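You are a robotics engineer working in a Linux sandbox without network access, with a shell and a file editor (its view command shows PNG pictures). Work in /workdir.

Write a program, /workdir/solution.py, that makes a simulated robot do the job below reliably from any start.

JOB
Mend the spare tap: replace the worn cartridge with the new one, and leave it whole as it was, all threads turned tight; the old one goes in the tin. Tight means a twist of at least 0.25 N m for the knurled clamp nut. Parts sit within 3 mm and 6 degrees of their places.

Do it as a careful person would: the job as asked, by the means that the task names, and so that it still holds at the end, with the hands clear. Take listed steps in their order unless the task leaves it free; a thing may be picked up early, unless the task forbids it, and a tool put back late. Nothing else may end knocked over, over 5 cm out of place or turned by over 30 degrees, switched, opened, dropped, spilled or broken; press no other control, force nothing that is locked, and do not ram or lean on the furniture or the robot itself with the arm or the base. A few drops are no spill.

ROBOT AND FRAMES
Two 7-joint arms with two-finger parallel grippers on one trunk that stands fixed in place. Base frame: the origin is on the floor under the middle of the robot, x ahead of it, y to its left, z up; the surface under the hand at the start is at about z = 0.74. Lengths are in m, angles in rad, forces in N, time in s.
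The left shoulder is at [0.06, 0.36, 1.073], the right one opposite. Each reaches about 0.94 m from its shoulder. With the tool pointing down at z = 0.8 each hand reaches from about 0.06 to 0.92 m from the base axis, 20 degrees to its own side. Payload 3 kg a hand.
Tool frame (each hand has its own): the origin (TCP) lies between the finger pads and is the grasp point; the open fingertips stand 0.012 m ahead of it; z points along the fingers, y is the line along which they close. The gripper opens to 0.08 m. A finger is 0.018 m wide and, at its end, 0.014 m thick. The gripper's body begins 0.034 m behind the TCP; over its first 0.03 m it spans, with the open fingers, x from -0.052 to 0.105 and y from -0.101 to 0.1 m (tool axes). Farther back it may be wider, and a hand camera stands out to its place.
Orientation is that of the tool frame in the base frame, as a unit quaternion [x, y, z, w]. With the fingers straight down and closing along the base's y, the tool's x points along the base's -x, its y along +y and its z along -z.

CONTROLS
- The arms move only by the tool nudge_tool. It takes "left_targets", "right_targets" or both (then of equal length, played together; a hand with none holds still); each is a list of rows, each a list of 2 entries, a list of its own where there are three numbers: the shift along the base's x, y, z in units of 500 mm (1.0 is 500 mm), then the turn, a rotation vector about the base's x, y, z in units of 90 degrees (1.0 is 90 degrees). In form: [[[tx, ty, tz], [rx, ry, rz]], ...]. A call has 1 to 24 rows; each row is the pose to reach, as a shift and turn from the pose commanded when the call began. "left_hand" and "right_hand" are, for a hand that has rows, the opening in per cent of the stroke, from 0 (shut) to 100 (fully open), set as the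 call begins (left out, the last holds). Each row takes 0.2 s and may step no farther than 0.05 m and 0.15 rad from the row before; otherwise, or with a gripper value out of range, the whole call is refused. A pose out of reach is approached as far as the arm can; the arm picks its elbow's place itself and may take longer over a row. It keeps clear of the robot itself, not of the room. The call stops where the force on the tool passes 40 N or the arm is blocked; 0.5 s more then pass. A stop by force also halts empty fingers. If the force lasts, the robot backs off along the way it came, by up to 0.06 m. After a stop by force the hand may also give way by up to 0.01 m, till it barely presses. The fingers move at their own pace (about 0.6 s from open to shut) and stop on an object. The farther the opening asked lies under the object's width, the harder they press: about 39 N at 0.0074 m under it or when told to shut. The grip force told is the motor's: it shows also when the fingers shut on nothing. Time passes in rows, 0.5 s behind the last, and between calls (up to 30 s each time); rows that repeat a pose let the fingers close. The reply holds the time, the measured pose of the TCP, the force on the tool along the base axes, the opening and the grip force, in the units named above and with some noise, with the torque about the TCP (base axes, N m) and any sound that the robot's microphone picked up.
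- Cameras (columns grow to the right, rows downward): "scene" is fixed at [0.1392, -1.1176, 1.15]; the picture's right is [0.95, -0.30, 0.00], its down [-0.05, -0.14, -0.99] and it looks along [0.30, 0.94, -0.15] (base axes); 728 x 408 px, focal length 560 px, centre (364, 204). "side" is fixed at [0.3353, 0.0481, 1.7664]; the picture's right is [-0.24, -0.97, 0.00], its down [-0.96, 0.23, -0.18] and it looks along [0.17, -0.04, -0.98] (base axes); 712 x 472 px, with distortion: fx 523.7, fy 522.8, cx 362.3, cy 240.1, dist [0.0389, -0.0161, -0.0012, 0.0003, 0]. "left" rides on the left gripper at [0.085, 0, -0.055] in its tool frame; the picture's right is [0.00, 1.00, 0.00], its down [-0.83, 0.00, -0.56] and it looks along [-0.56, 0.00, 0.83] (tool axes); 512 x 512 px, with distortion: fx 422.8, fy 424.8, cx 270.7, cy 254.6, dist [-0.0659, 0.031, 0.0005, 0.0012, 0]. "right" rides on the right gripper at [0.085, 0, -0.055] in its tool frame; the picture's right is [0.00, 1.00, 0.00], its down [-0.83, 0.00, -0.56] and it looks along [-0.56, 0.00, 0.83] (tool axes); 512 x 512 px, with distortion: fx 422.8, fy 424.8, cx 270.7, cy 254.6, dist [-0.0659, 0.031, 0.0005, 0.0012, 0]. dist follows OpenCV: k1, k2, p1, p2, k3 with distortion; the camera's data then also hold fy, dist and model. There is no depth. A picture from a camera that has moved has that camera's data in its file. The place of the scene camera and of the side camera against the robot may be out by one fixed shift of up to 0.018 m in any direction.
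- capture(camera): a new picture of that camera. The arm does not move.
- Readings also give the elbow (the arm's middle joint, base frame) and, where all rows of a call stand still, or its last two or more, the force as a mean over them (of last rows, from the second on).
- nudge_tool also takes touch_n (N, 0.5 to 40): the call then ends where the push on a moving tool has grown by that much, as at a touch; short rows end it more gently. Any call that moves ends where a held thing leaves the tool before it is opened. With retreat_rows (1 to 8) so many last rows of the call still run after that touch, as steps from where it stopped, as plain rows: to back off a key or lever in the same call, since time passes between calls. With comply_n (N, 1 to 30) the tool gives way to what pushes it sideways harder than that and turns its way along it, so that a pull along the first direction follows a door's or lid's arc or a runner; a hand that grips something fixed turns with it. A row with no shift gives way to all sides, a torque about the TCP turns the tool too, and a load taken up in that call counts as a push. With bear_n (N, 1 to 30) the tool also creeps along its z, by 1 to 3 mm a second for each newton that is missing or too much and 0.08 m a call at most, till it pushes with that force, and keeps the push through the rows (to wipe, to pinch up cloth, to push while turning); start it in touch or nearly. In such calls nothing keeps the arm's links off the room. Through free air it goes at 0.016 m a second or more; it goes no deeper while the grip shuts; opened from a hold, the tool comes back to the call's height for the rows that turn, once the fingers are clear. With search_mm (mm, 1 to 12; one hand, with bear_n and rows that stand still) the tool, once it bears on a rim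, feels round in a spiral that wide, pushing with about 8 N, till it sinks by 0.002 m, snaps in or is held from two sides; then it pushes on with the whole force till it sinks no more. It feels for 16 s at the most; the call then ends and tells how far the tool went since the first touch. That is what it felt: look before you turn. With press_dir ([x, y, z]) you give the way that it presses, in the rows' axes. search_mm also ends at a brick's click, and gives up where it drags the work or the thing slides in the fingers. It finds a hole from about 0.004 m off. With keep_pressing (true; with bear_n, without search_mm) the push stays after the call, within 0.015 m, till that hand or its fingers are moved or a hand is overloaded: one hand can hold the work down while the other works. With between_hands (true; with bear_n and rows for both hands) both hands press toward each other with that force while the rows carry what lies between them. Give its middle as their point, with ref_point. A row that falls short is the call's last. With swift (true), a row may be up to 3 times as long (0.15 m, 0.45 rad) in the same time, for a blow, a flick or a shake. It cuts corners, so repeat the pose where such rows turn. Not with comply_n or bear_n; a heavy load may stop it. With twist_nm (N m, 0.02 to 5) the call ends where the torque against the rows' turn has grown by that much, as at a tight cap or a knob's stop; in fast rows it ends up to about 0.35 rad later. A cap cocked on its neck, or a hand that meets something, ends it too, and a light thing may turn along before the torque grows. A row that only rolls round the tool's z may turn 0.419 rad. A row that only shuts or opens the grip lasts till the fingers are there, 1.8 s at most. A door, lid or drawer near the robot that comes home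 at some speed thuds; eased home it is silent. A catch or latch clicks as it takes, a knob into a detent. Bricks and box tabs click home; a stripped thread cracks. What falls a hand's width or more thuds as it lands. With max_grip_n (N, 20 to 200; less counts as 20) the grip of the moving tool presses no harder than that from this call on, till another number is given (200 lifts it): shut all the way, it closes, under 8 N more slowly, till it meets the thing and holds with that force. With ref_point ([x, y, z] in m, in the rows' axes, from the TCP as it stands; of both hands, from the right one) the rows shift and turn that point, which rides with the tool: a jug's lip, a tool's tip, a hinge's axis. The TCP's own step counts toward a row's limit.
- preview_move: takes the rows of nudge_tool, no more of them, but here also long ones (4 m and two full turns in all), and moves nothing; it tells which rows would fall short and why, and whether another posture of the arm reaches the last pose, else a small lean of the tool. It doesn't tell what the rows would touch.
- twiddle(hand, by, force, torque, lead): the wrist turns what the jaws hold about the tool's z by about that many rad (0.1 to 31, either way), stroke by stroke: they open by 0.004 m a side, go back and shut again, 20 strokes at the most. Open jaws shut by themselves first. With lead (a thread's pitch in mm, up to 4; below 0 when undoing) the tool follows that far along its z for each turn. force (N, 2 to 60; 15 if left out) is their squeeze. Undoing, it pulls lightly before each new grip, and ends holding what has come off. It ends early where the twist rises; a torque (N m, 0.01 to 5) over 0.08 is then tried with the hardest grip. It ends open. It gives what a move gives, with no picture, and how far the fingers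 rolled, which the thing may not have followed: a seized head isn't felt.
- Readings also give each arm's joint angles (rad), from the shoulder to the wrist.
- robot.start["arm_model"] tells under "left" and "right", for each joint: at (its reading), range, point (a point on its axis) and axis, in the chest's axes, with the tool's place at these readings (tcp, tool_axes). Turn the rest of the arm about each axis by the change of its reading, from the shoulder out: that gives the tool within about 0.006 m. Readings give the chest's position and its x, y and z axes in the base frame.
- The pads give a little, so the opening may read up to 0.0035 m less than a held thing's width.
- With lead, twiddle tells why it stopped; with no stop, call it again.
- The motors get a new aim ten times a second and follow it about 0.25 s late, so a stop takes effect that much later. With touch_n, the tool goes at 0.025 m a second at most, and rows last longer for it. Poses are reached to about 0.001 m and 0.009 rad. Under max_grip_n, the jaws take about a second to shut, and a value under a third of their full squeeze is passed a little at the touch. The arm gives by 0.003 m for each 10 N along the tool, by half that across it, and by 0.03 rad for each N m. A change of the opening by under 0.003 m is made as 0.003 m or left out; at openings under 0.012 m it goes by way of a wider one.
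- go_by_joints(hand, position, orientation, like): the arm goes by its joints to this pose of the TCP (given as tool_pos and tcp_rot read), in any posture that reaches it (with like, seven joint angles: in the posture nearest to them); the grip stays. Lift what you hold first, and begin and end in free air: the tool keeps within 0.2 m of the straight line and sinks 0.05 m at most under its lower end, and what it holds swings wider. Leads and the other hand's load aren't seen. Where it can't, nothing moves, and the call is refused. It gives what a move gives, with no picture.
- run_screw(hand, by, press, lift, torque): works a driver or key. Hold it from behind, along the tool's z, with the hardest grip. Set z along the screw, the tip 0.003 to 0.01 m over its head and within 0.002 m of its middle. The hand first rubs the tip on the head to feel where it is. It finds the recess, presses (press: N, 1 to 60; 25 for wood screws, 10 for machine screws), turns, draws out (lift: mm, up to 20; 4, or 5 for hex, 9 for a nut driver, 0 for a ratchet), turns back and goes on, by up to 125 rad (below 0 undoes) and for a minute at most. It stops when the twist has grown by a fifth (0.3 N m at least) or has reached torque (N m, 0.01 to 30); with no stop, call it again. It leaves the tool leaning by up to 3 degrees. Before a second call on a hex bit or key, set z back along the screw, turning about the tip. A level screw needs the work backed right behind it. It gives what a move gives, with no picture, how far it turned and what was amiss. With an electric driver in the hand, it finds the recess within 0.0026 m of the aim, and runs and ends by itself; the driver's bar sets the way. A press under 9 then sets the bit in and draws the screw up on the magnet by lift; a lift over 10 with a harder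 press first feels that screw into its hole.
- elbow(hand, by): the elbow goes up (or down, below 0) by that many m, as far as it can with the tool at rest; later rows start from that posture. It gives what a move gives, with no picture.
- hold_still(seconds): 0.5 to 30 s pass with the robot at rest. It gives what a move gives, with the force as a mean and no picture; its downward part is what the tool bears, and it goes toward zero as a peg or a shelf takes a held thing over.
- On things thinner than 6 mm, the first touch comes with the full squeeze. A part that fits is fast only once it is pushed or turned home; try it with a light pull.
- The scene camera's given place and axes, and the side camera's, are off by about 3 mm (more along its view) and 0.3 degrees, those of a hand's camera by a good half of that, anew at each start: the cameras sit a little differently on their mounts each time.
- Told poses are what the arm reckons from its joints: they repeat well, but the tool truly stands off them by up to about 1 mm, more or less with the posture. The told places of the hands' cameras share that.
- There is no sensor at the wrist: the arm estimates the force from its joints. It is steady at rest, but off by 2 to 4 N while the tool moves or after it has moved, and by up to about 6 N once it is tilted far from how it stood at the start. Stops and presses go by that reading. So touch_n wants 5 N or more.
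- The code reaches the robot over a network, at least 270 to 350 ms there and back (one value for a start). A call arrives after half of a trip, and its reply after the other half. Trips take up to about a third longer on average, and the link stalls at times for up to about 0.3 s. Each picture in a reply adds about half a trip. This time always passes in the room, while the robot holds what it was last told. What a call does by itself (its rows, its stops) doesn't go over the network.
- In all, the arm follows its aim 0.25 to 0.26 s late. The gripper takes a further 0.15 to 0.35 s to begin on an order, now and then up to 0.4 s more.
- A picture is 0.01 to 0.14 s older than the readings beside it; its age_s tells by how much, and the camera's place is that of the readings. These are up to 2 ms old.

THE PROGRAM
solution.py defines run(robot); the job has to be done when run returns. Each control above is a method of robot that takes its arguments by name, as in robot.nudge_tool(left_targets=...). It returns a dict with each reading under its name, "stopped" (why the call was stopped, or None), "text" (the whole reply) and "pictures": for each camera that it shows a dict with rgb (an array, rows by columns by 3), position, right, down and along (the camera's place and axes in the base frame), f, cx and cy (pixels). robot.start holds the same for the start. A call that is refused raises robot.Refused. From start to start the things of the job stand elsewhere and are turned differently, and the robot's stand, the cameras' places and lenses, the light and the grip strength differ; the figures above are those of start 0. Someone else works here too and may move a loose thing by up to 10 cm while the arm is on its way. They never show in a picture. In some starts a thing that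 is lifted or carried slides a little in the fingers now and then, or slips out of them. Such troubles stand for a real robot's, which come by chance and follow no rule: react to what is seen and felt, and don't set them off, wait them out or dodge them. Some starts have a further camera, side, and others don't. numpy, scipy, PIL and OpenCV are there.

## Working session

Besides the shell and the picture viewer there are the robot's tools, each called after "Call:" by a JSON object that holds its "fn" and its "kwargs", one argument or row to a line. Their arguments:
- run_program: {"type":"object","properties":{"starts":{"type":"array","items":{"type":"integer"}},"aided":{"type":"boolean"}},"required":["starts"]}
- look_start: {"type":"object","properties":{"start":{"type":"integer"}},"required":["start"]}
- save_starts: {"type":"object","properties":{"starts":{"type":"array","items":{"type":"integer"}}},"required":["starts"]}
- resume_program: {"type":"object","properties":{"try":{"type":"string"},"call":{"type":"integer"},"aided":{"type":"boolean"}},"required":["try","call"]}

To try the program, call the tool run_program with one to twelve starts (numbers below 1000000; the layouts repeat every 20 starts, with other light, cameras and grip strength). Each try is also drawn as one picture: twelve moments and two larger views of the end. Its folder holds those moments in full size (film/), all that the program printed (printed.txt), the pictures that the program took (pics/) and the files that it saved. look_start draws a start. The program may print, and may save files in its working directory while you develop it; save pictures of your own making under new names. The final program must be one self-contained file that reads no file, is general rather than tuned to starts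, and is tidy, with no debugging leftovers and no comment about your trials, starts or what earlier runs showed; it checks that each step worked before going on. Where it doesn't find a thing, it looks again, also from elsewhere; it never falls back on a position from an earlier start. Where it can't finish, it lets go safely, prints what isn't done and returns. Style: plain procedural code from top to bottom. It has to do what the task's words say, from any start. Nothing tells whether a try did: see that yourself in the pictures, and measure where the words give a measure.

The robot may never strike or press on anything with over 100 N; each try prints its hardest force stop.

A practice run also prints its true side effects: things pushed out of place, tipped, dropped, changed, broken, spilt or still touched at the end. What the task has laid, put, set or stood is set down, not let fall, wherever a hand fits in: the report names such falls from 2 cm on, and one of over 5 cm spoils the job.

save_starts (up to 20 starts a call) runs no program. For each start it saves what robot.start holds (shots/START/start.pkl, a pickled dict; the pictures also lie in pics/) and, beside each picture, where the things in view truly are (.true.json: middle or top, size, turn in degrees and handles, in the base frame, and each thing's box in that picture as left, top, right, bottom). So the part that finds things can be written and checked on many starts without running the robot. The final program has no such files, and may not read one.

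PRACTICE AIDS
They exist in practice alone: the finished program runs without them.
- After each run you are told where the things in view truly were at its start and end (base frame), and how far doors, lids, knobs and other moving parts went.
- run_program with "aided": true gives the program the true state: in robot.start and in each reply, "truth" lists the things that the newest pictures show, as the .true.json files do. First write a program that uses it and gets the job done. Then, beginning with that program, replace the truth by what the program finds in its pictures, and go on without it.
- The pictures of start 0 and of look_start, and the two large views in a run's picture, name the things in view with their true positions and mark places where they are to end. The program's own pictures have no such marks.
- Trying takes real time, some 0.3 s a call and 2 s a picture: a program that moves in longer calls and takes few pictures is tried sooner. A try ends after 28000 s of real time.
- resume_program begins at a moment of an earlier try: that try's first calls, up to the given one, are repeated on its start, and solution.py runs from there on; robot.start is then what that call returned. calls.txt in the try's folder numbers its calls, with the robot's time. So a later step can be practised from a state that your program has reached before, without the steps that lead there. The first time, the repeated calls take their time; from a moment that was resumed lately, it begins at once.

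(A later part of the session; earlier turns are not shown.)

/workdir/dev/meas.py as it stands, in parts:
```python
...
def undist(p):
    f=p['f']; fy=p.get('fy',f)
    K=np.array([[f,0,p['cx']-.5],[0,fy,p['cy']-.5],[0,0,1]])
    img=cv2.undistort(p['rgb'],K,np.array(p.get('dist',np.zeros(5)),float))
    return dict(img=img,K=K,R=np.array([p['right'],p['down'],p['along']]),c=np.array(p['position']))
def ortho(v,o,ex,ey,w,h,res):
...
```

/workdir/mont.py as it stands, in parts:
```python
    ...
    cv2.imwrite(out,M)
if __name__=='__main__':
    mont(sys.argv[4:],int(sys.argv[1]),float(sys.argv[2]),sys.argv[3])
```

View /tmp/a.png

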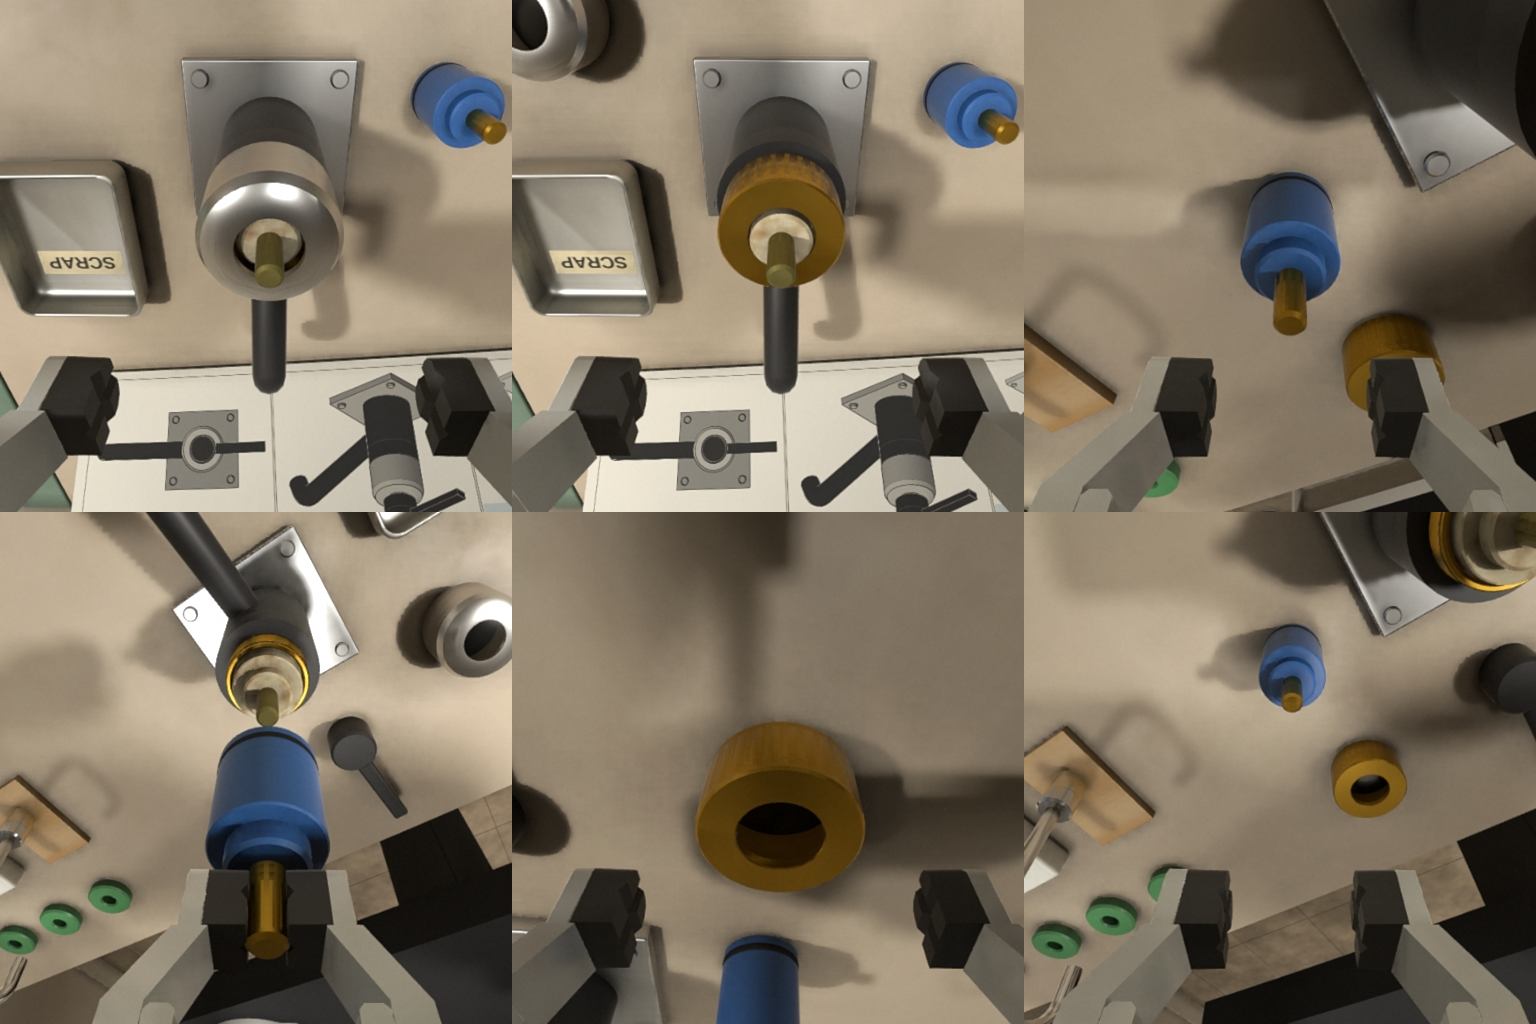

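```bash
cd /workdir; cat > dev/vis.py <<'E'
import cv2
import numpy as np
from scipy.spatial.transform import Rotation as Rot

UP = np.array([0.0, 0.0, 1.0])
TABLE = 0.74
CELL = 0.00025
RAY = np.cumsum(np.linspace(0.001, 0.004, 44))
MOUNT = {'left': np.eye(4), 'right': np.eye(4)}


def frame(position=(0, 0, 0), turn=(0, 0, 0)):
    pose = np.eye(4)
    pose[:3, :3] = cv2.Rodrigues(np.array(turn, float))[0]
    pose[:3, 3] = position
    return pose


def apply(pose, points):
    return points @ pose[:3, :3].T + pose[:3, 3]


def unit(vectors):
    return vectors / (np.linalg.norm(vectors, axis=-1, keepdims=True) + 1e-12)


def lathe(outline, pose=np.eye(4), rims=None):
    outline = np.array(outline, float) / 1000
    mask = np.zeros((640, 160), np.uint8)
    mirrored = [np.round((outline * [s, 1] + [0, 0.02]) / CELL * 16).astype(np.int32) for s in (1, -1)]
    for polygon in mirrored:
        cv2.fillPoly(mask, [polygon], 1, shift=4)
    field = (cv2.distanceTransform(1 - mask, cv2.DIST_L2, 5) - cv2.distanceTransform(mask, cv2.DIST_L2, 5) + mask) * CELL
    points, tangents, walls, ids = [np.zeros((0, 3))], [np.zeros((0, 3))], [], []
    for i, ((r, z), (r2, z2)) in enumerate(zip(outline, np.roll(outline, -1, 0))):
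        if r > 0 and (rims is None or i in rims):
            a = np.linspace(0, 2 * np.pi, int(10 + r * 1500), endpoint=False) + i
            points.append(np.stack([r * np.cos(a), r * np.sin(a), z + 0 * a], 1))
            tangents.append(np.stack([-np.sin(a), np.cos(a), 0 * a], 1))
            ids += [i] * len(a)
        if r > 0 and z2 - z > max(0.003, abs(r2 - r) * 2):
            walls += [(r + k * (r2 - r), z + k * (z2 - z), i) for k in np.arange(0.0015, z2 - z, 0.003) / (z2 - z)]
    return dict(pose=pose, field=field, points=np.vstack(points), tangents=np.vstack(tangents), walls=np.reshape(walls, (-1, 3)), ids=ids)


def block(low, high, trim=0.0015):
    low, high = np.array(low) / 1000, np.array(high) / 1000
    half = (high - low) / 2
    points, tangents = [], []
    for axis in range(3):
        for signs in ((1, 1), (1, -1), (-1, 1), (-1, -1)):
            for s in np.arange(trim - half[axis], half[axis] - trim, 0.004):
                points.append(np.roll([s, *(np.roll(half, -axis)[1:] * signs)], axis))
                tangents.append(np.eye(3)[axis])
    return dict(pose=frame((low + high) / 2), half=half, points=np.array(points), tangents=np.array(tangents), walls=np.zeros((0, 3)), ids=[0] * len(points))


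def pipe(start, end, radius):
    way = np.subtract(end, start)
    length = np.linalg.norm(way)
    turn = unit(np.cross(UP, way)) * np.arccos(way[2] / length)
    return lathe([(0, 0), (radius, 0), (radius, length), (0, length)], frame(np.array(start) / 1000, turn), rims=())


def placed(shape, pose):
    return [dict(piece, pose=pose @ piece['pose']) for piece in shape]


def distance(shape, points):
    nearest = np.full(points.shape[:-1], 1.0)
    for piece in shape:
        local = (points - piece['pose'][:3, 3]) @ piece['pose'][:3, :3]
        if 'half' in piece:
            gap = np.abs(local) - piece['half']
            gap = np.maximum(np.maximum(gap[..., 0], gap[..., 1]), gap[..., 2])
        else:
            r, z = np.hypot(local[..., 0], local[..., 1]) / CELL + 0.5, (local[..., 2] + 0.02) / CELL + 0.5
            i, j = np.clip(z, 0, 639), np.minimum(r, 159)
            gap = piece['field'][i.astype(int), j.astype(int)] + np.maximum(np.abs(z - i), r - j) * CELL
        nearest = np.minimum(nearest, gap)
    return nearest


def edges(shape, eye, around=(), ids=False):
    points, tangents, tags = [], [], []
    for k, piece in enumerate(shape):
        x, y, _ = (eye - piece['pose'][:3, 3]) @ piece['pose'][:3, :3]
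        r, z, tag = np.tile(piece['walls'], (2, 1)).T
        a = np.arctan2(y, x) + np.arccos(np.minimum(1, r / np.hypot(x, y))) * np.repeat([1, -1], len(piece['walls']))
        sides = np.stack([r * np.cos(a), r * np.sin(a), z], 1)
        points.append(apply(piece['pose'], np.vstack([piece['points'], sides])))
        tangents.append(np.vstack([piece['tangents'], np.tile(UP, (len(r), 1))]) @ piece['pose'][:3, :3].T)
        tags += [1000 * k + i for i in piece['ids']] + [1000 * k + 100 + int(t) for t in tag]
    points, tangents = np.vstack(points), np.vstack(tangents)
    rays = points[:, None] + unit(eye - points)[:, None] * RAY[:, None]
    seen = distance([*shape, *around], rays).min(1) > -0.0004
    if ids:
        return points[seen], tangents[seen], np.array(tags)[seen]
    return points[seen], tangents[seen]


def camera(view):
    return view['told'] @ MOUNT[view['hand']]


def project(view, points):
    pose = camera(view)
    local = (points - pose[:3, 3]) @ pose[:3, :3]
    return local[..., :2] / np.maximum(local[..., 2:], 0.01) * view['focal'] + view['centre']


def sample(image, pixels):
    flat = pixels.reshape(len(pixels), -1, 2).astype(np.float32)
    return cv2.remap(image, flat, None, cv2.INTER_LINEAR).reshape(pixels.shape[:-1] + image.shape[2:])


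def make_view(picture, hand, tool, opening):
    focal = np.array([picture['f'], picture.get('fy', picture['f'])])
    centre = np.array([picture['cx'], picture['cy']]) - 0.5
    matrix = np.array([[focal[0], 0, centre[0]], [0, focal[1], centre[1]], [0, 0, 1]])
    lens = np.array(picture.get('dist', np.zeros(5)), float)
    image = cv2.GaussianBlur(cv2.undistort(picture['rgb'].astype(np.float32), matrix, lens), (0, 0), 0.8)
    valid = cv2.undistort(np.full(image.shape[:2], 255, np.uint8), matrix, lens) // 255
    told = frame(picture['position'])
    told[:3, :3] = Rot.from_matrix(np.transpose([picture['right'], picture['down'], picture['along']])).as_matrix()
    view = dict(hand=hand, told=told, focal=focal, centre=centre, image=image, tool=tool)
    for side in (1, -1):
        for section in FINGER:
            corners = [(x * half, side * (opening / 2 + y), z) for z, half, *span in section for x in (1, -1) for y in span]
            cv2.fillConvexPoly(valid, cv2.convexHull(np.round(project(view, apply(tool, np.array(corners)))).astype(np.int32)), 0)
    view['valid'] = cv2.erode(valid, np.ones((7, 7), np.uint8), borderValue=0).astype(np.float32)
    gx, gy = cv2.Sobel(image, -1, 1, 0) / 8, cv2.Sobel(image, -1, 0, 1) / 8
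    view['tensor'] = np.dstack([(gx * gx).mean(2), (gx * gy).mean(2), (gy * gy).mean(2), image.mean(2)])
    return view


FINGER = [((0.0125, 0.0095, -0.001, 0.015), (-0.012, 0.0095, -0.001, 0.017)),
          ((-0.003, 0.011, 0.010, 0.018), (-0.036, 0.013, 0.016, 0.045))]


def across(tensor, nx, ny):
    a, b, c = tensor[..., 0], tensor[..., 1], tensor[..., 2]
    square = np.maximum(a * nx * nx + 2 * b * nx * ny + c * ny * ny, 0)
    return np.maximum(np.sqrt(square) - 1.5 * np.sqrt(np.maximum(a + c - square, 0)), 0)


def probe(view, points, tangents, reach):
    pixels = project(view, points)
    normals = unit(project(view, points + 0.001 * tangents) - pixels)[:, ::-1] * [1, -1]
    steps = np.arange(-reach - 1, reach + 2.0)
    lines = pixels[:, None] + normals[:, None] * steps[:, None]
    tensor = sample(view['tensor'], lines)
    e = across(tensor, normals[:, :1], normals[:, 1:]) / (tensor[..., 3].mean(1, keepdims=True) + 30)
    before, here, after = e[:, :-2], e[:, 1:-1], e[:, 2:]
    peak = (here > before) & (here >= after) & (sample(view['valid'], lines)[:, 1:-1] > 0.5)
    offsets = steps[1:-1] + peak * (after - before) / (2 * np.maximum(2 * here - before - after, 1e-9))
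    return pixels, normals, offsets, peak * here ** 2 / (here ** 2 + FAINT ** 2)


FAINT = 0.015


def visible(view, shape, around, ids=False):
    out = edges(shape, camera(view)[:3, 3], around, ids)
    keep = sample(view['valid'], project(view, out[0])) > 0.5 if len(out[0]) else []
    return [o[keep] for o in out]


def fit(shape, pose, views, slack, coarse=0.003, around=(), calibrate=False):
    """Pose at which the shape's edges best lie on those of the views; slack is the doubt in x, y, z and the turns."""
    prior = np.diag(1 / np.maximum([*slack, *np.repeat([0.0015, 0.003], 3) * calibrate], 1e-7) ** 2)
    total = np.zeros(12)
    pivot = np.mean(shape[0]['points'], 0)
    for blur in coarse * 0.6 ** np.arange(7):
        centre = apply(pose @ shape[0]['pose'], pivot)
        rows = []
        for view in views:
            points, tangents = visible(view, placed(shape, pose), around)
            if len(points) < 8:
                continue
            eye = camera(view)
            local = (points - eye[:3, 3]) @ eye[:3, :3]
            sigma = np.clip(blur * view['focal'][0] / local[:, 2].mean(), 0.7, 16)
            _, normals, offsets, strength = probe(view, points, tangents, int(2.5 * sigma + 1))
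            slope = normals * view['focal'] / local[:, 2:]
            slope = np.c_[slope, -(slope * local[:, :2]).sum(1) / local[:, 2]]
            push = slope @ eye[:3, :3].T
            rows.append((np.c_[push, np.cross(points - centre, push), -slope, -np.cross(local, slope)], offsets, strength, sigma))
        step = np.zeros(12)
        for _ in range(4):
            normal, right = prior.copy(), -prior @ total
            for jacobian, offsets, strength, sigma in rows:
                share = strength * np.exp(-0.5 * ((offsets - (jacobian @ step)[:, None]) / sigma) ** 2)
                weight = 0.3 / (share.sum(1) + 0.15) / sigma ** 2
                normal += (jacobian.T * weight * share.sum(1)) @ jacobian
                right += jacobian.T @ (weight * (share * offsets).sum(1))
            step = np.linalg.solve(normal, right)
        total += step
        pose = frame(centre + step[:3], step[3:6]) @ frame(-centre) @ pose
        if calibrate:
            MOUNT[views[0]['hand']] = MOUNT[views[0]['hand']] @ frame(step[6:9], step[9:])
    return pose


def support(shape, views, around=()):
    """For each visible edge point of the shape, how well the pictures bear it out (0 to 1)."""
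    values = [np.zeros(0)]
    for view in views:
        points, tangents = visible(view, shape, around)
        if len(points):
            _, _, offsets, strength = probe(view, points, tangents, 3)
            values.append((strength * np.exp(-0.5 * (offsets / 1.3) ** 2)).max(1))
    return np.concatenate(values)


CARTRIDGE = [lathe([(0, 0), (17.5, 0), (17.5, 41.5), (16, 43), (11.5, 43), (11.5, 50), (10.5, 51), (5, 51), (5, 71), (4, 72), (0, 72)])]
SHAPE = {
    'lever': [lathe([(5.5, 0), (18, 0), (18, 24), (16, 26), (0, 26), (0, 14), (5.5, 14)], rims=(0, 1, 2, 3)), block((-84, -7, 17), (-14, 7, 23))],
    'dome': [lathe([(26, 0), (28.5, 0), (28.5, 33), (24.5, 37), (13, 37), (13, 34.5), (26, 34.5)], rims=(0, 1, 2, 3, 4, 5))],
    'nut': [lathe([(21, 0), (24.5, 0), (24.5, 25), (12.5, 25), (12.5, 21), (21, 21)], rims=(0, 1, 2, 3, 4))],
    'worn': CARTRIDGE, 'new': CARTRIDGE,
    'tap': [lathe([(0, 8), (28, 8), (28, 83), (21, 83), (21, 98), (18.5, 98), (18.5, 65), (0, 65)], rims=(1, 2, 3, 4, 5)), block((-48, -48, 0), (48, 48, 8)),
            pipe((24, 0, 42), (120, 0, 73), 11), pipe((120, 0, 73), (135, 0, 50), 11)],
    'tin': [block((-45, -55, 0), (45, 55, 26))],
}
SEAT = {'lever': 0.123, 'dome': 0.083, 'nut': 0.087, 'worn': 0.065, 'new': 0.065}
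E
cat > dev/data.py <<'E'
import pickle,glob,sys,numpy as np,cv2
sys.path.insert(0,'/workdir/dev')
from vis import *
import vis
np.set_printoptions(suppress=True,precision=4,linewidth=170)
NAMES = {'lever': 'spare tap lever', 'dome': 'dome cover', 'nut': 'knurled clamp nut', 'worn': 'worn cartridge', 'new': 'new cartridge', 'tin': 'tin'}
def load(f):
    d=pickle.load(open(f,'rb'))
    tool=frame(d['pos'],Rot.from_quat(d['rot']).as_rotvec())
    v=make_view(d['pic'],d['hand'],tool,d['w']); v['truth']={t['name']:t for t in d['truth']}; v['tag']=d['tag']; v['file']=f; v['w']=d['w']
    return v
def true(v,name):
    t=v['truth'].get(NAMES[name])
    if t is None: return None
    p=np.array([*t['centre'][:2],t['foot_top_z'][0]]); yaw=np.radians(t['yaw']+90)
    if name=='lever': p[:2]+=0.033*np.array([np.cos(yaw),np.sin(yaw)])
    return frame(p,(0,0,yaw)) if t['tilt']<2 else None
def draw(v,shapes,zoom=2,crop=None,around=()):
    im=cv2.resize(np.clip(v['image'],0,255).astype(np.uint8)[:,:,::-1],None,fx=zoom,fy=zoom,interpolation=cv2.INTER_CUBIC)
    im=im.copy(); m=cv2.resize(v['valid'],None,fx=zoom,fy=zoom)<0.5
    im[m]=(im[m]*0.75+np.array([0,0,50])).astype(np.uint8)
    allp=[]
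    for s in shapes:
        p,t=visible(v,s,around)
        if not len(p): continue
        px=project(v,p); allp.append(px)
        for q in px: cv2.circle(im,tuple(np.round(((q+.5)*zoom-.5)*16).astype(int)),16,(0,255,0),-1,cv2.LINE_AA,4)
    if crop:
        c=(np.vstack(allp).mean(0) if allp else np.array([256,256]))*zoom
        x,y=np.clip(c-crop/2,0,512*zoom-crop).astype(int); im=im[y:y+crop,x:x+crop]
    return im
def grid(ims,cols,out='/tmp/a.png'):
    ims=list(ims)
    while len(ims)%cols: ims.append(np.zeros_like(ims[0]))
    cv2.imwrite(out,np.vstack([np.hstack(ims[i:i+cols]) for i in range(0,len(ims),cols)]))
def whole(parts=('worn','nut','dome','lever')):
    s=list(SHAPE['tap'])
    for n in parts: s+=placed(SHAPE[n],frame((0,0,SEAT[n])))
    return s
E
cat > /tmp/t1.py <<'E'
import sys; sys.path.insert(0,'/workdir/dev')
from data import *
import time
for run in sorted(glob.glob('/workdir/runs/01[346]_start*')):
    fs=sorted(glob.glob(run+'/v*_cal.pkl'))
    if not fs: continue
    vs=[load(f) for f in fs]
    for h in ('left','right'):
        MOUNT[h]=np.eye(4)
        w=[v for v in vs if v['hand']==h]
        T=true(w[0],'dome'); T[2,3]=.74
        s=whole(('dome','lever'))
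        t=time.time()
        P=fit(s,T,w,[.005,.005,1e-4,1e-4,1e-4,.01],0.003,calibrate=True)
        P=fit(s,P,w,[.005,.005,1e-4,1e-4,1e-4,.01],0.001,calibrate=True)
        print(run[-11:],h,'%.2f'%(time.time()-t),(P-T)[:3,3]*1000,np.degrees(Rot.from_matrix(P[:3,:3]).as_rotvec()),MOUNT[h][:3,3]*1000,np.degrees(Rot.from_matrix(MOUNT[h][:3,:3]).as_rotvec()),support(placed(s,P),w).mean().round(2))
grid([draw(v,[placed(s,P)],3,600) for v in w],3)
E
python3 /tmp/t1.py
```

```text
/013_start1 left 0.73 [ 1.3568  0.4227 -0.003 ] [ 0.0008 -0.0016 -0.1287] [-2.6489  0.0259 -0.5956] [-0.4278  0.0311  0.0606] 0.53
/013_start1 right 0.92 [ 0.2764 -0.4246  0.0038] [-0.0016 -0.0016  0.6566] [0.4189 1.6844 2.0531] [-0.1095 -0.0883 -0.0091] 0.57
/013_start2 left 0.46 [ 0.3622  0.0042 -0.0071] [ 0.0014 -0.0011 -0.1417] [ 0.2206 -0.1609 -2.3275] [-0.3202  0.2343  0.1421] 0.55
/013_start2 right 0.46 [-0.1007 -1.1074 -0.0106] [-0.002   0.0014 -0.1145] [-0.0284 -0.9856 -3.4886] [-0.2719 -0.2864 -0.2101] 0.54
/013_start3 left 0.52 [-0.5033  0.3317 -0.0087] [ 0.001  -0.0012  0.0766] [-1.0965  0.127  -1.8457] [-0.3298 -0.0706 -0.0188] 0.58
/013_start3 right 0.53 [ 0.0829  0.0947 -0.0296] [-0.0012 -0.0014  0.2026] [ 2.0268 -0.9367 -8.586 ] [-0.1787 -0.0717 -0.0794] 0.56
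/014_start4 left 0.64 [ 0.1589 -0.1258 -0.0089] [-0.0008 -0.0011 -0.2272] [ 0.2067  2.3355 -0.8373] [-0.2204 -0.1817 -0.1503] 0.54
/014_start4 right 0.61 [-0.093  -0.4133 -0.014 ] [-0.0009 -0.0018  0.0327] [-0.6665 -0.733  -4.3161] [-0.2141  0.0159  0.0241] 0.57
/014_start5 left 0.58 [ 0.8943  0.4436 -0.0103] [-0.0018 -0.0014 -0.3193] [-0.0159 -0.4642 -3.1422] [-0.192  -0.0047 -0.0463] 0.51
/014_start5 right 0.53 [ 0.1027 -0.1311 -0.0156] [-0.0002 -0.001   0.3093] [ 1.5501  1.0293 -3.2597] [-0.459  -0.0624 -0.055 ] 0.58
/014_start6 left 0.47 [-0.1239  1.4938 -0.0162] [0.0007 0.0006 0.0859] [ 0.9326  1.2967 -3.5368] [ 0.0921 -0.0683 -0.0573] 0.55
/014_start6 right 0.53 [-0.5111 -0.1687 -0.0042] [-0.0002  0.0006  0.7267] [ 0.9221 -0.6598 -1.5886] [-0.2645 -0.1847 -0.0741] 0.55
/014_start7 left 0.57 [-0.2086  0.046   0.0013] [-0.0015 -0.0011 -0.177 ] [-0.4943 -0.1991  0.3351] [-0.2551  0.0418  0.01  ] 0.54
/014_start7 right 0.70 [-0.3769  0.5917 -0.0191] [-0.0018 -0.0015  0.2821] [-0.0628 -1.2355 -5.9687] [-0.4531  0.0217  0.0458] 0.58
/014_start8 left 0.63 [-1.0817  0.4952 -0.0082] [ 0.0008 -0.0008 -0.0272] [-0.5641  0.8841 -1.6174] [-0.3596  0.1747  0.1183] 0.55
/014_start8 right 0.59 [-0.3119  0.2677 -0.0156] [-0.0032 -0.0005  0.2323] [ 1.2896 -0.4701 -4.7976] [-0.2383 -0.0182 -0.0108] 0.54
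/014_start9 left 0.51 [-0.697   0.007  -0.0172] [-0.0012 -0.0018 -0.0909] [-0.4457  2.1104 -3.6974] [-0.4228  0.1623  0.1274] 0.54
/014_start9 right 0.60 [ 0.0708 -0.2943 -0.0041] [-0.0001 -0.0019  0.1755] [ 0.6001 -1.9341 -2.7585] [-0.3447 -0.183  -0.1174] 0.58
/016_start1 left 0.65 [ 1.2476  0.3799 -0.003 ] [ 0.0001 -0.0012 -0.0917] [-2.5865  0.1046 -0.7378] [-0.4109  0.0072  0.0587] 0.54
/016_start1 right 0.69 [ 0.3375 -0.3581  0.0031] [-0.0023 -0.0013  0.6448] [0.2974 1.7456 2.0044] [-0.098  -0.0835  0.0112] 0.58
/016_start3 left 0.53 [-0.5033  0.3317 -0.0087] [ 0.001  -0.0012  0.0766] [-1.0965  0.127  -1.8457] [-0.3298 -0.0706 -0.0188] 0.58
/016_start3 right 0.52 [ 0.0597  0.0849 -0.0296] [-0.0015 -0.0014  0.188 ] [ 2.04   -0.9634 -8.6798] [-0.1872 -0.0687 -0.0836] 0.56
/016_start4 left 0.48 [ 0.0401 -0.1767 -0.009 ] [-0.0006 -0.0012 -0.2744] [-0.0987  2.1638 -0.8726] [-0.2673 -0.1547 -0.1388] 0.54
/016_start4 right 0.50 [-0.0396 -0.4977 -0.0113] [-0.0005 -0.0022  0.0519] [-0.7289 -1.1275 -3.8454] [-0.2508  0.0418  0.0484] 0.57
```

View /tmp/a.png

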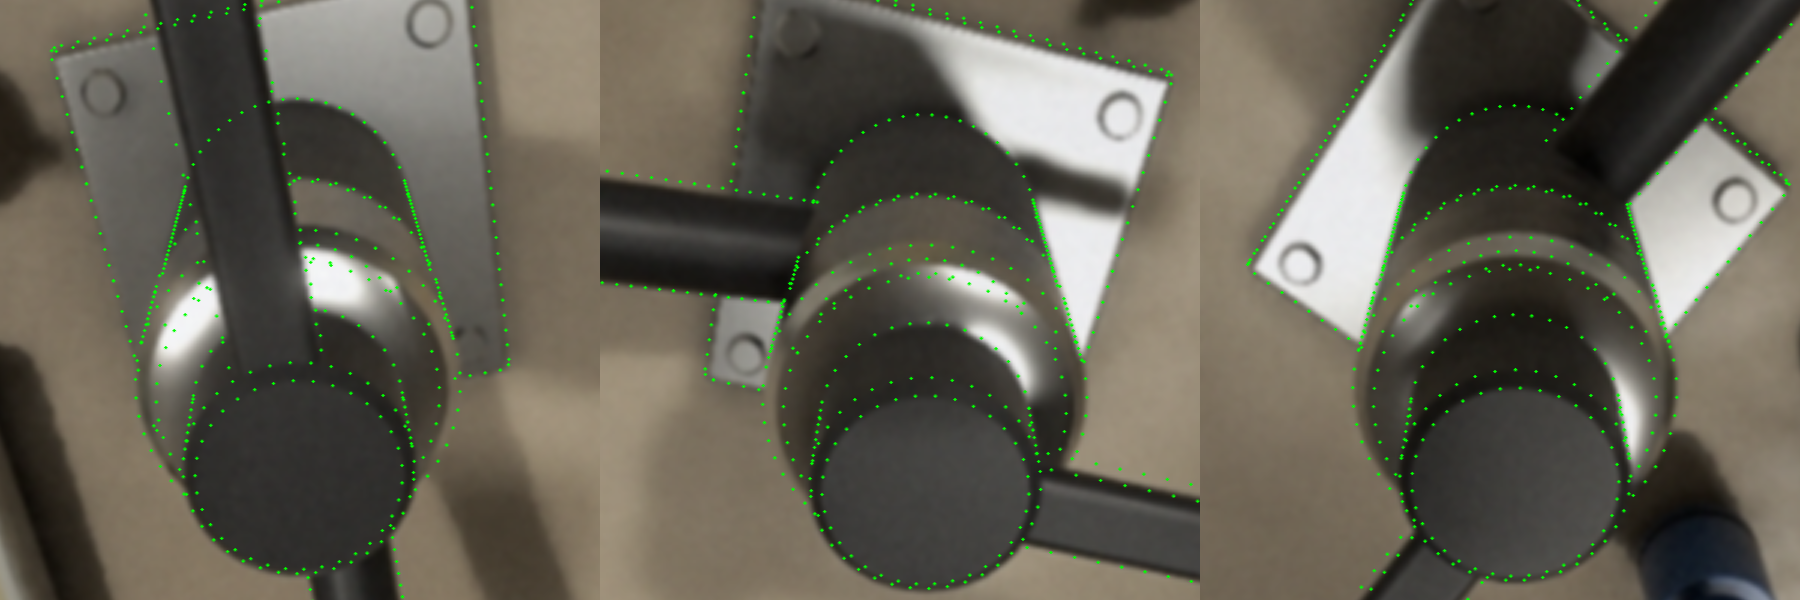

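```bash
cd /workdir; cat > /tmp/t2.py <<'E'
import sys; sys.path.insert(0,'/workdir/dev')
from data import *
# heat map of circle evidence in (r,z), pose from a per-view fit of the given model
def heat(views,poses,rs,zs,shape):
    H=np.zeros((len(zs),len(rs))); N=H.copy()
    a=np.linspace(0,2*np.pi,72,endpoint=False)
    R,Z,A=np.meshgrid(rs,zs,a)
    X=np.stack([R*np.cos(A),R*np.sin(A),Z],-1).reshape(-1,72,3); Tn=np.stack([-np.sin(A),np.cos(A),0*A],-1).reshape(-1,72,3)
    for v,(P,M) in zip(views,poses):
        MOUNT[v['hand']]=M
        p=project(v,apply(P,X)); n=unit(project(v,apply(P,X+0.0005*Tn))-p)[...,::-1]*[1,-1]
        t=sample(v['tensor'],p); ok=sample(v['valid'],p)
        e=across(t,n[...,0],n[...,1])/(t[...,3]+30)
        H+=(np.sqrt(e)*ok).sum(1).reshape(H.shape); N+=ok.sum(1).reshape(H.shape)
    return H/np.maximum(N,1)
def plot(H,rs,zs,outl=()):
    im=cv2.applyColorMap((255*np.clip((H-H.min())/(H.max()-H.min()),0,1)).astype(np.uint8),cv2.COLORMAP_TURBO)[::-1]
    k=12/((rs[1]-rs[0])*1000*1)*(rs[1]-rs[0])*1000
    s=(rs[1]-rs[0])*1000*14
    im=cv2.resize(im,None,fx=s,fy=s,interpolation=cv2.INTER_CUBIC)
    for r in range(0,40,5):
        x=int(((r/1000-rs[0])/(rs[1]-rs[0])+.5)*s); cv2.line(im,(x,0),(x,im.shape[0]),(255,255,255),1); cv2.putText(im,str(r),(x+2,12),0,.4,(255,255,255),1)
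    for z in range(-5,160,5):
        y=int(((zs[-1]-z/1000)/(zs[1]-zs[0])+.5)*s); cv2.line(im,(0,y),(im.shape[1],y),(255,255,255),1); cv2.putText(im,str(z),(2,y-2),0,.4,(255,255,255),1)
    from scipy.ndimage import maximum_filter
    pk=np.argwhere((H==maximum_filter(H,5))&(H>H.min()+.25*(H.max()-H.min())))
    print([(round(rs[j]*1000,1),round(zs[i]*1000,1),round(H[i,j],2)) for i,j in pk.tolist()])
    return im
if __name__=='__main__':
    ims=[]
    for name,tags in (('dome',('low_dome','at_dome')),('nut',('low_nut','at_nut')),('new',('low_new','at_new')),('lever',('low_lever','at_lever'))):
        vs=[];ps=[]
        for tag in tags:
            for f in sorted(glob.glob('/workdir/runs/01[3467]_start*/v*_%s.pkl'%tag))[::2]:
                v=load(f); T=true(v,name)
                if T is None or abs(T[2,3]-.74)>.002: continue
                MOUNT[v['hand']]=np.eye(4)
                P=fit(SHAPE[name],T,[v],[.003,.003,.003,.004,.004,.02],0.002)
                if support(placed(SHAPE[name],P),[v]).mean()<.3: continue
                vs.append(v); ps.append((P,np.eye(4)))
        print(name,len(vs),np.mean([p[0][2,3] for p in ps]))
        rs=np.arange(0.002,0.031,0.00025); zs=np.arange(-0.003,0.075,0.00025)
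        ims.append(plot(heat(vs,ps,rs,zs,None),rs,zs))
    grid(ims,4)
E
python3 /tmp/t2.py 2>&1 | sed 's/np.float64//g; s/[()]//g'
```

```text
dome 16 0.7376692504307034
Traceback most recent call last:
  File "/tmp/t2.py", line 43, in <module>
    ims.appendplotheatvs,ps,rs,zs,None,rs,zs
                    ~~~~^^^^^^^^^^^^^^^^^^
  File "/tmp/t2.py", line 12, in heat
    t=samplev['tensor'],p; ok=samplev['valid'],p
  File "/workdir/dev/vis.py", line 114, in sample
    return cv2.remapimage, flat, None, cv2.INTER_LINEAR.reshapepixels.shape[:-1] + image.shape[2:]
           ~~~~~~~~~^^^^^^^^^^^^^^^^^^^^^^^^^^^^^^^^^^^^^
cv2.error: OpenCV4.12.0 /io/opencv/modules/imgproc/src/imgwarp.cpp:1713: error: -215:Assertion failed dst.cols < SHRT_MAX && dst.rows < SHRT_MAX && src.cols < SHRT_MAX && src.rows < SHRT_MAX in function 'remap'
```

View /tmp/a.png

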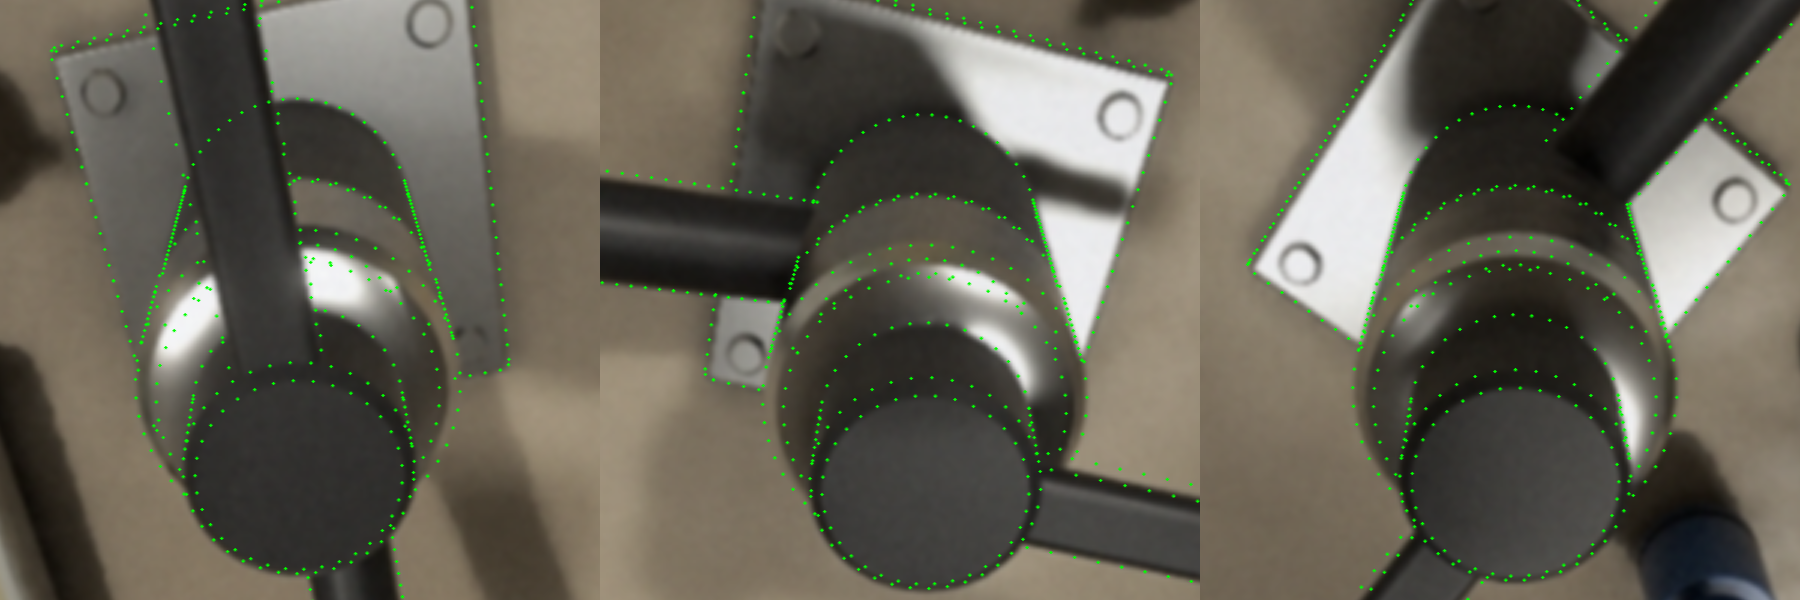

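```bash
cd /workdir; sed -i 's/\.reshape(-1,72,3)/.reshape(len(zs),-1,72,3)/g; s/(np.sqrt(e)\*ok).sum(1).reshape(H.shape); N+=ok.sum(1).reshape(H.shape)/(np.sqrt(e)*ok).sum(-1); N+=ok.sum(-1)/' /tmp/t2.py; sed -i "s/print(\[(round(rs\[j\]\*1000,1),round(zs\[i\]\*1000,1),round(H\[i,j\],2)) for i,j in pk.tolist()\])/print(' '.join('%.2f,%.2f:%.2f'%(rs[j]*1000,zs[i]*1000,H[i,j]) for i,j in pk.tolist()))/" /tmp/t2.py; python3 /tmp/t2.py 2>&1 | cut -c1-700
```

```text
dome 16 0.7376692504307034
28.50,30.00:0.13 26.00,34.75:0.20 13.25,37.25:0.35 10.75,40.00:0.11 4.75,45.25:0.11
nut 24 0.7381092911848666
23.75,-0.75:0.14 6.50,17.50:0.09 24.50,25.00:0.23 12.75,25.25:0.31 17.25,31.25:0.10 4.50,41.00:0.10
new 28 0.7379832129422955
17.50,1.25:0.15 17.75,4.75:0.16 17.75,8.25:0.16 21.00,14.75:0.09 28.25,27.00:0.07 17.50,41.25:0.25 12.25,42.50:0.10 15.00,45.25:0.13 12.00,48.50:0.20 4.75,49.75:0.15 10.75,50.00:0.18 8.50,53.25:0.08 5.25,56.75:0.08 5.00,60.25:0.07 5.00,65.00:0.09 5.00,67.25:0.09 5.00,71.00:0.24 3.75,72.25:0.24
lever 23 0.738404259595005
18.25,0.50:0.09 18.00,24.00:0.20 16.00,26.00:0.24 10.00,31.25:0.08 9.00,32.00:0.07 6.50,34.25:0.08 4.50,35.75:0.08 3.00,37.00:0.07 2.25,41.25:0.07 4.75,43.25:0.07 8.75,46.50:0.07 4.25,49.75:0.07 2.00,51.25:0.07 25.75,67.00:0.07 26.25,69.00:0.07 29.00,69.25:0.09 30.75,71.00:0.09 27.25,71.25:0.07 28.25,72.00:0.07 29.00,72.50:0.07 29.75,73.50:0.07 30.50,74.00:0.07
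```

View /tmp/a.png

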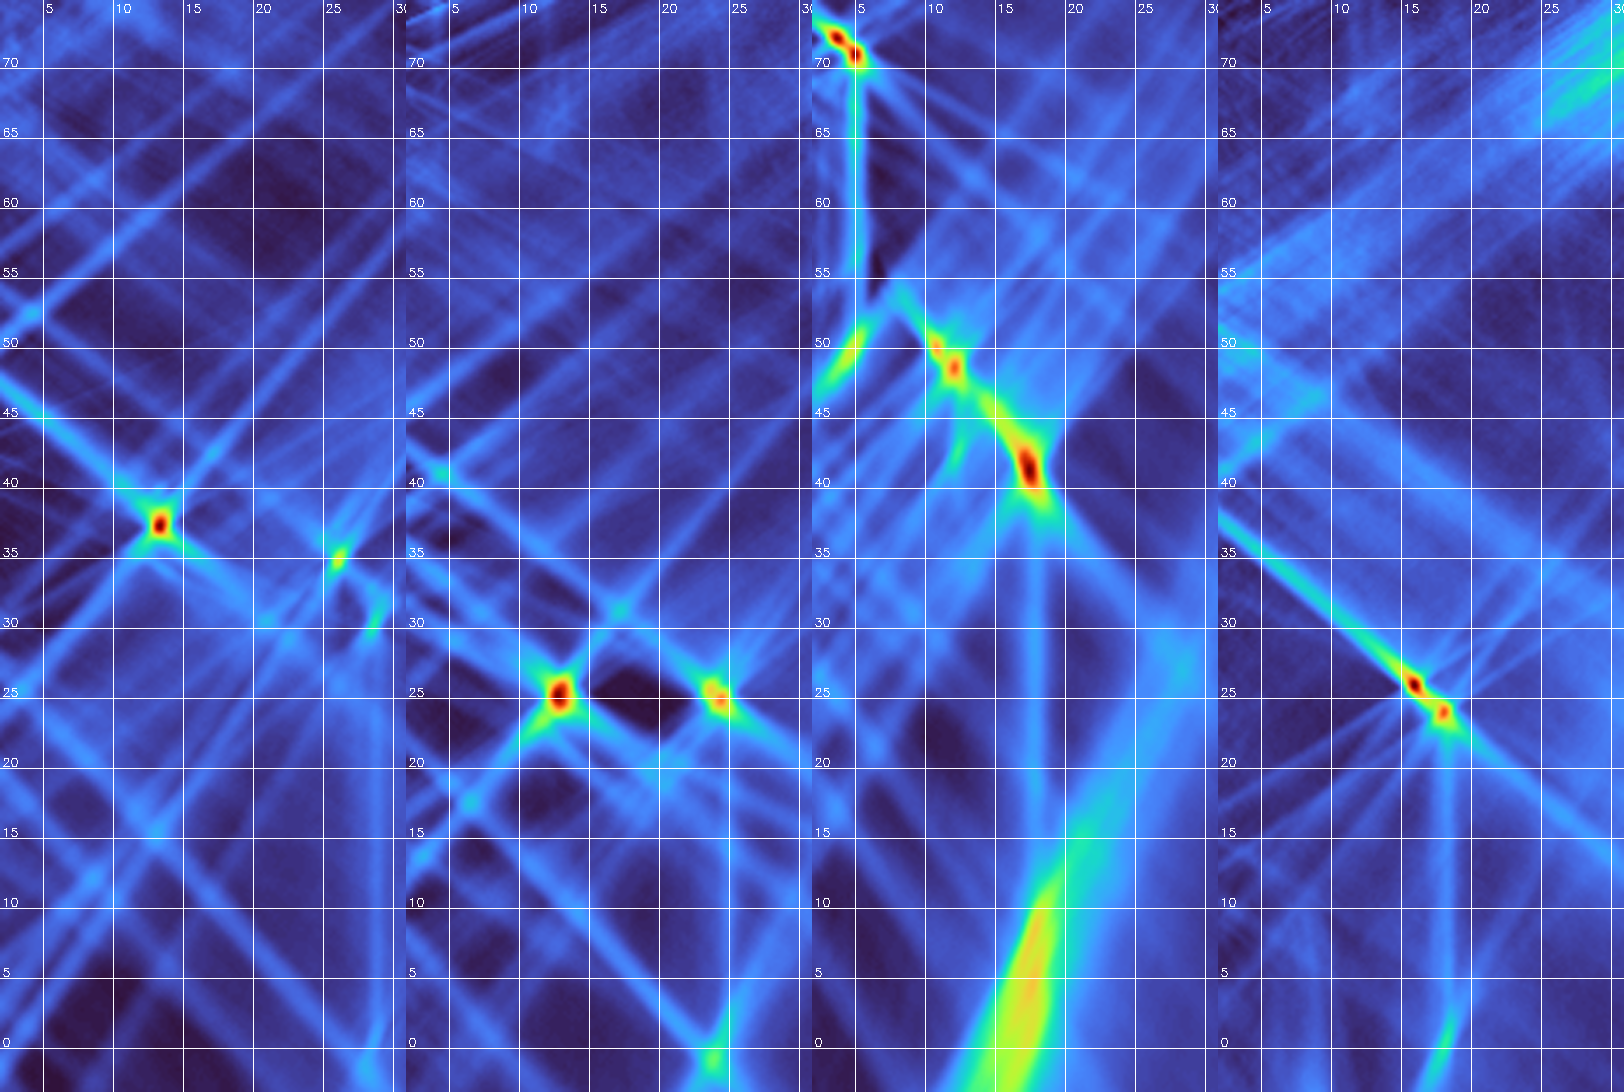

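```bash
cd /workdir; python3 - <<'E'
s=open('dev/vis.py').read()
i=s.index('CARTRIDGE = ')
s=s[:i]+'''CARTRIDGE = [lathe([(0, 0), (17.5, 0), (17.5, 41), (16.5, 42), (12, 42), (12, 49), (11, 50), (5, 50), (5, 71), (4, 72), (0, 72)], rims=(1, 2, 4, 5, 6, 7, 8, 9))]
SHAPE = {
    'lever': [lathe([(5.5, 0), (18, 0), (18, 24), (16, 26), (0, 26), (0, 14), (5.5, 14)], rims=(0, 1, 2, 3)), block((-84, -7, 17), (-14, 7, 23))],
    'dome': [lathe([(26, 0), (28.5, 0), (28.5, 30), (26, 35), (13, 37), (13, 34.5), (26, 32)], rims=(0, 1, 2, 3, 4, 5))],
    'nut': [lathe([(21, 0), (23.7, 0), (24.5, 0.8), (24.5, 24.2), (23.7, 25), (12.7, 25), (12.7, 21), (21, 21)], rims=(0, 2, 3, 5, 6))],
    'worn': CARTRIDGE, 'new': CARTRIDGE,
    'tap': [lathe([(0, 6), (28, 6), (28, 83), (21, 83), (21, 98), (18.5, 98), (18.5, 65), (0, 65)], rims=(1, 2, 3, 4, 5)), block((-48, -48, 0), (48, 48, 6)),
            pipe((24, 0, 42), (120, 0, 73), 11), pipe((120, 0, 73), (135, 0, 50), 11)],
    'tin': [block((-45, -55, 0), (45, 55, 26))],
}
SEAT = {'lever': 0.123, 'dome': 0.083, 'nut': 0.087, 'worn': 0.065, 'new': 0.065}
'''
open('dev/vis.py','w').write(s)
E
cat > /tmp/t3.py <<'E'
import sys; sys.path.insert(0,'/workdir/dev'); sys.path.insert(0,'/tmp')
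from data import *
from t2 import heat,plot
sets={'dome':('tap_dome','on_dome'),'nut':('tap_nut','on_nut'),'worn':('tap_worn','on_new')}
parts={'dome':('worn','dome'),'nut':('worn','nut'),'worn':('worn',)}
out={k:([],[]) for k in sets}
for run in sorted(glob.glob('/workdir/runs/01[34]_start*')):
    vs=[load(f) for f in sorted(glob.glob(run+'/v*_cal.pkl'))]
    T=true(vs[0],'dome'); T[2,3]=.74
    line=''
    for h in ('left','right'):
        MOUNT[h]=np.eye(4); w=[v for v in vs if v['hand']==h]
        s=whole(('dome','lever'))
        P=fit(s,T,w,[.005,.005,1e-4,1e-4,1e-4,.01],0.003,calibrate=True)
        line+=' %s %s'%((MOUNT[h][:3,3]*1000).round(1),np.degrees(Rot.from_matrix(MOUNT[h][:3,:3]).as_rotvec()).round(2))
    print(run[-10:],line)
    for k in sets:
        for tag in sets[k]:
            for f in glob.glob(run+'/v*_%s.pkl'%tag):
                v=load(f); P=fit(whole(parts[k]),T,[v],[.001,.001,.0005,1e-3,1e-3,.01],0.002)
                out[k][0].append(v); out[k][1].append((P,MOUNT[v['hand']].copy()))
ims=[]
rs=np.arange(0.002,0.033,0.00025)
for k in sets:
    print(k,len(out[k][0]),np.mean([p[0][2,3] for p in out[k][1]]))
    zs=np.arange(0.072,0.142,0.00025)
    ims.append(plot(heat(*out[k],rs,zs,None),rs,zs))
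zs=np.arange(-0.003,0.067,0.00025)[:len(zs)]
ims.append(plot(heat(out['worn'][0]+out['nut'][0],out['worn'][1]+out['nut'][1],rs,zs,None),rs,zs))
grid([i[:ims[-1].shape[0]] for i in ims],4)
E
python3 /tmp/t3.py 2>&1 | cut -c1-600
```

```text
013_start1  [-2.5  0.5  1.5] [-0.14  0.01  0.05] [0.3 1.9 2.6] [ 0.02 -0.07  0.01]
013_start2  [ 0.3  0.5 -0.6] [-0.02  0.22  0.14] [-0.  -0.1 -0.5] [ 0.21 -0.31 -0.16]
013_start3  [-1.2  0.4 -1.1] [-0.19 -0.03  0.01] [ 1.8 -0.7 -7.1] [-0.01 -0.04 -0.05]
014_start4  [ 0.1  2.4 -0.1] [-0.13 -0.15 -0.12] [-0.4 -0.3 -3.3] [-0.02 -0.05 -0.02]
014_start5  [-0.1 -0.1 -2.1] [ 0.01  0.01 -0.03] [ 1.4  1.3 -2. ] [-0.29 -0.02 -0.02]
014_start6  [ 0.6  1.6 -1.8] [ 0.36  0.01 -0.06] [ 0.7 -0.2 -1.1] [-0.1  -0.15 -0.04]
014_start7  [-0.5  0.1  1.8] [-0.03  0.04  0.02] [-0. -1. -4.] [-0.23  0.01  0.04]
014_start8  [-0.4  1.2  0.9] [-0.04  0.15  0.08] [ 1.2 -0.1 -2.7] [-0.    0.01 -0.  ]
014_start9  [-0.4  2.3 -1.8] [-0.21  0.15  0.13] [ 0.6 -1.2 -1.4] [-0.04 -0.21 -0.1 ]
dome 13 0.7406623797293694
6.00,73.00:0.08 27.25,78.25:0.12 9.50,80.00:0.10 28.75,84.00:0.14 29.00,84.75:0.14 12.50,86.50:0.09 14.25,90.25:0.08 31.25,92.00:0.13 16.25,94.75:0.08 21.75,96.25:0.08 17.00,96.50:0.08 22.75,98.50:0.09 24.00,101.50:0.12 3.50,102.00:0.12 19.75,102.25:0.12 17.75,105.00:0.09 21.00,105.50:0.14 26.50,107.75:0.11 19.00,108.00:0.11 23.75,111.50:0.13 28.75,114.00:0.20 4.75,115.25:0.20 11.00,115.50:0.30 26.00,117.50:0.27 13.00,118.50:0.30 18.50,118.50:0.10 7.00,119.00:0.11 20.75,119.25:0.10 13.25,120.00:0.29 8.50,121.25:0.14 23.25,121.50:0.12 20.00,121.75:0.09 5.00,122.00:0.09 9.75,123.50:0.15 21.00,12
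nut 14 0.7408274131146896
28.25,83.75:0.16 25.50,90.50:0.15 25.25,95.25:0.13 6.00,97.50:0.10 26.00,99.25:0.11 32.75,99.50:0.10 4.75,99.75:0.13 6.25,102.50:0.12 30.00,103.00:0.14 28.00,105.50:0.15 24.50,111.00:0.28 13.00,112.00:0.30 12.25,114.25:0.37 4.75,115.50:0.20 8.50,121.75:0.12 16.25,122.50:0.17 12.00,128.00:0.12 5.00,136.25:0.20 3.75,137.75:0.15
worn 15 0.7407144563735151
9.00,75.25:0.09 19.00,77.25:0.13 6.00,81.00:0.09 28.50,82.75:0.20 13.75,85.25:0.10 22.00,88.00:0.21 10.25,90.00:0.09 24.00,94.25:0.18 6.75,96.00:0.08 4.50,99.00:0.10 21.25,99.50:0.22 20.00,101.50:0.24 28.25,104.50:0.09 17.75,106.00:0.29 12.50,108.50:0.13 13.50,110.25:0.13 15.50,110.25:0.13 23.25,111.00:0.09 14.50,112.00:0.14 12.25,113.75:0.19 4.75,114.75:0.20 10.75,115.00:0.13 17.50,118.25:0.08 15.75,121.00:0.08 8.50,121.25:0.10 5.00,122.50:0.10 11.50,126.50:0.09 5.00,135.75:0.26 4.00,137.50:0.22 5.50,139.75:0.10
24.25,1.00:0.05 24.50,2.25:0.05 24.75,3.00:0.05 28.00,7.00:0.13 28.50,10.25:0.13 5.50,14.75:0.05 4.00,18.75:0.05 2.00,24.75:0.06 10.75,29.00:0.05 11.00,30.50:0.05 28.75,33.75:0.06 2.75,38.25:0.06 4.00,41.25:0.06 28.50,41.25:0.06 6.00,43.00:0.07 28.50,45.75:0.05 28.50,47.00:0.05 2.00,49.50:0.05 8.75,50.75:0.06 18.00,50.75:0.05 28.50,51.50:0.05 2.00,52.25:0.05 19.00,53.25:0.05 2.00,55.00:0.05 10.50,55.50:0.06 28.75,55.75:0.06 19.75,56.25:0.05 2.00,58.75:0.05 28.75,60.75:0.06 12.75,61.25:0.07 27.75,62.50:0.06 3.00,62.75:0.06 26.25,65.00:0.05 14.75,65.75:0.09 5.00,66.75:0.05 9.75,66.75:0.05 23.25,
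```

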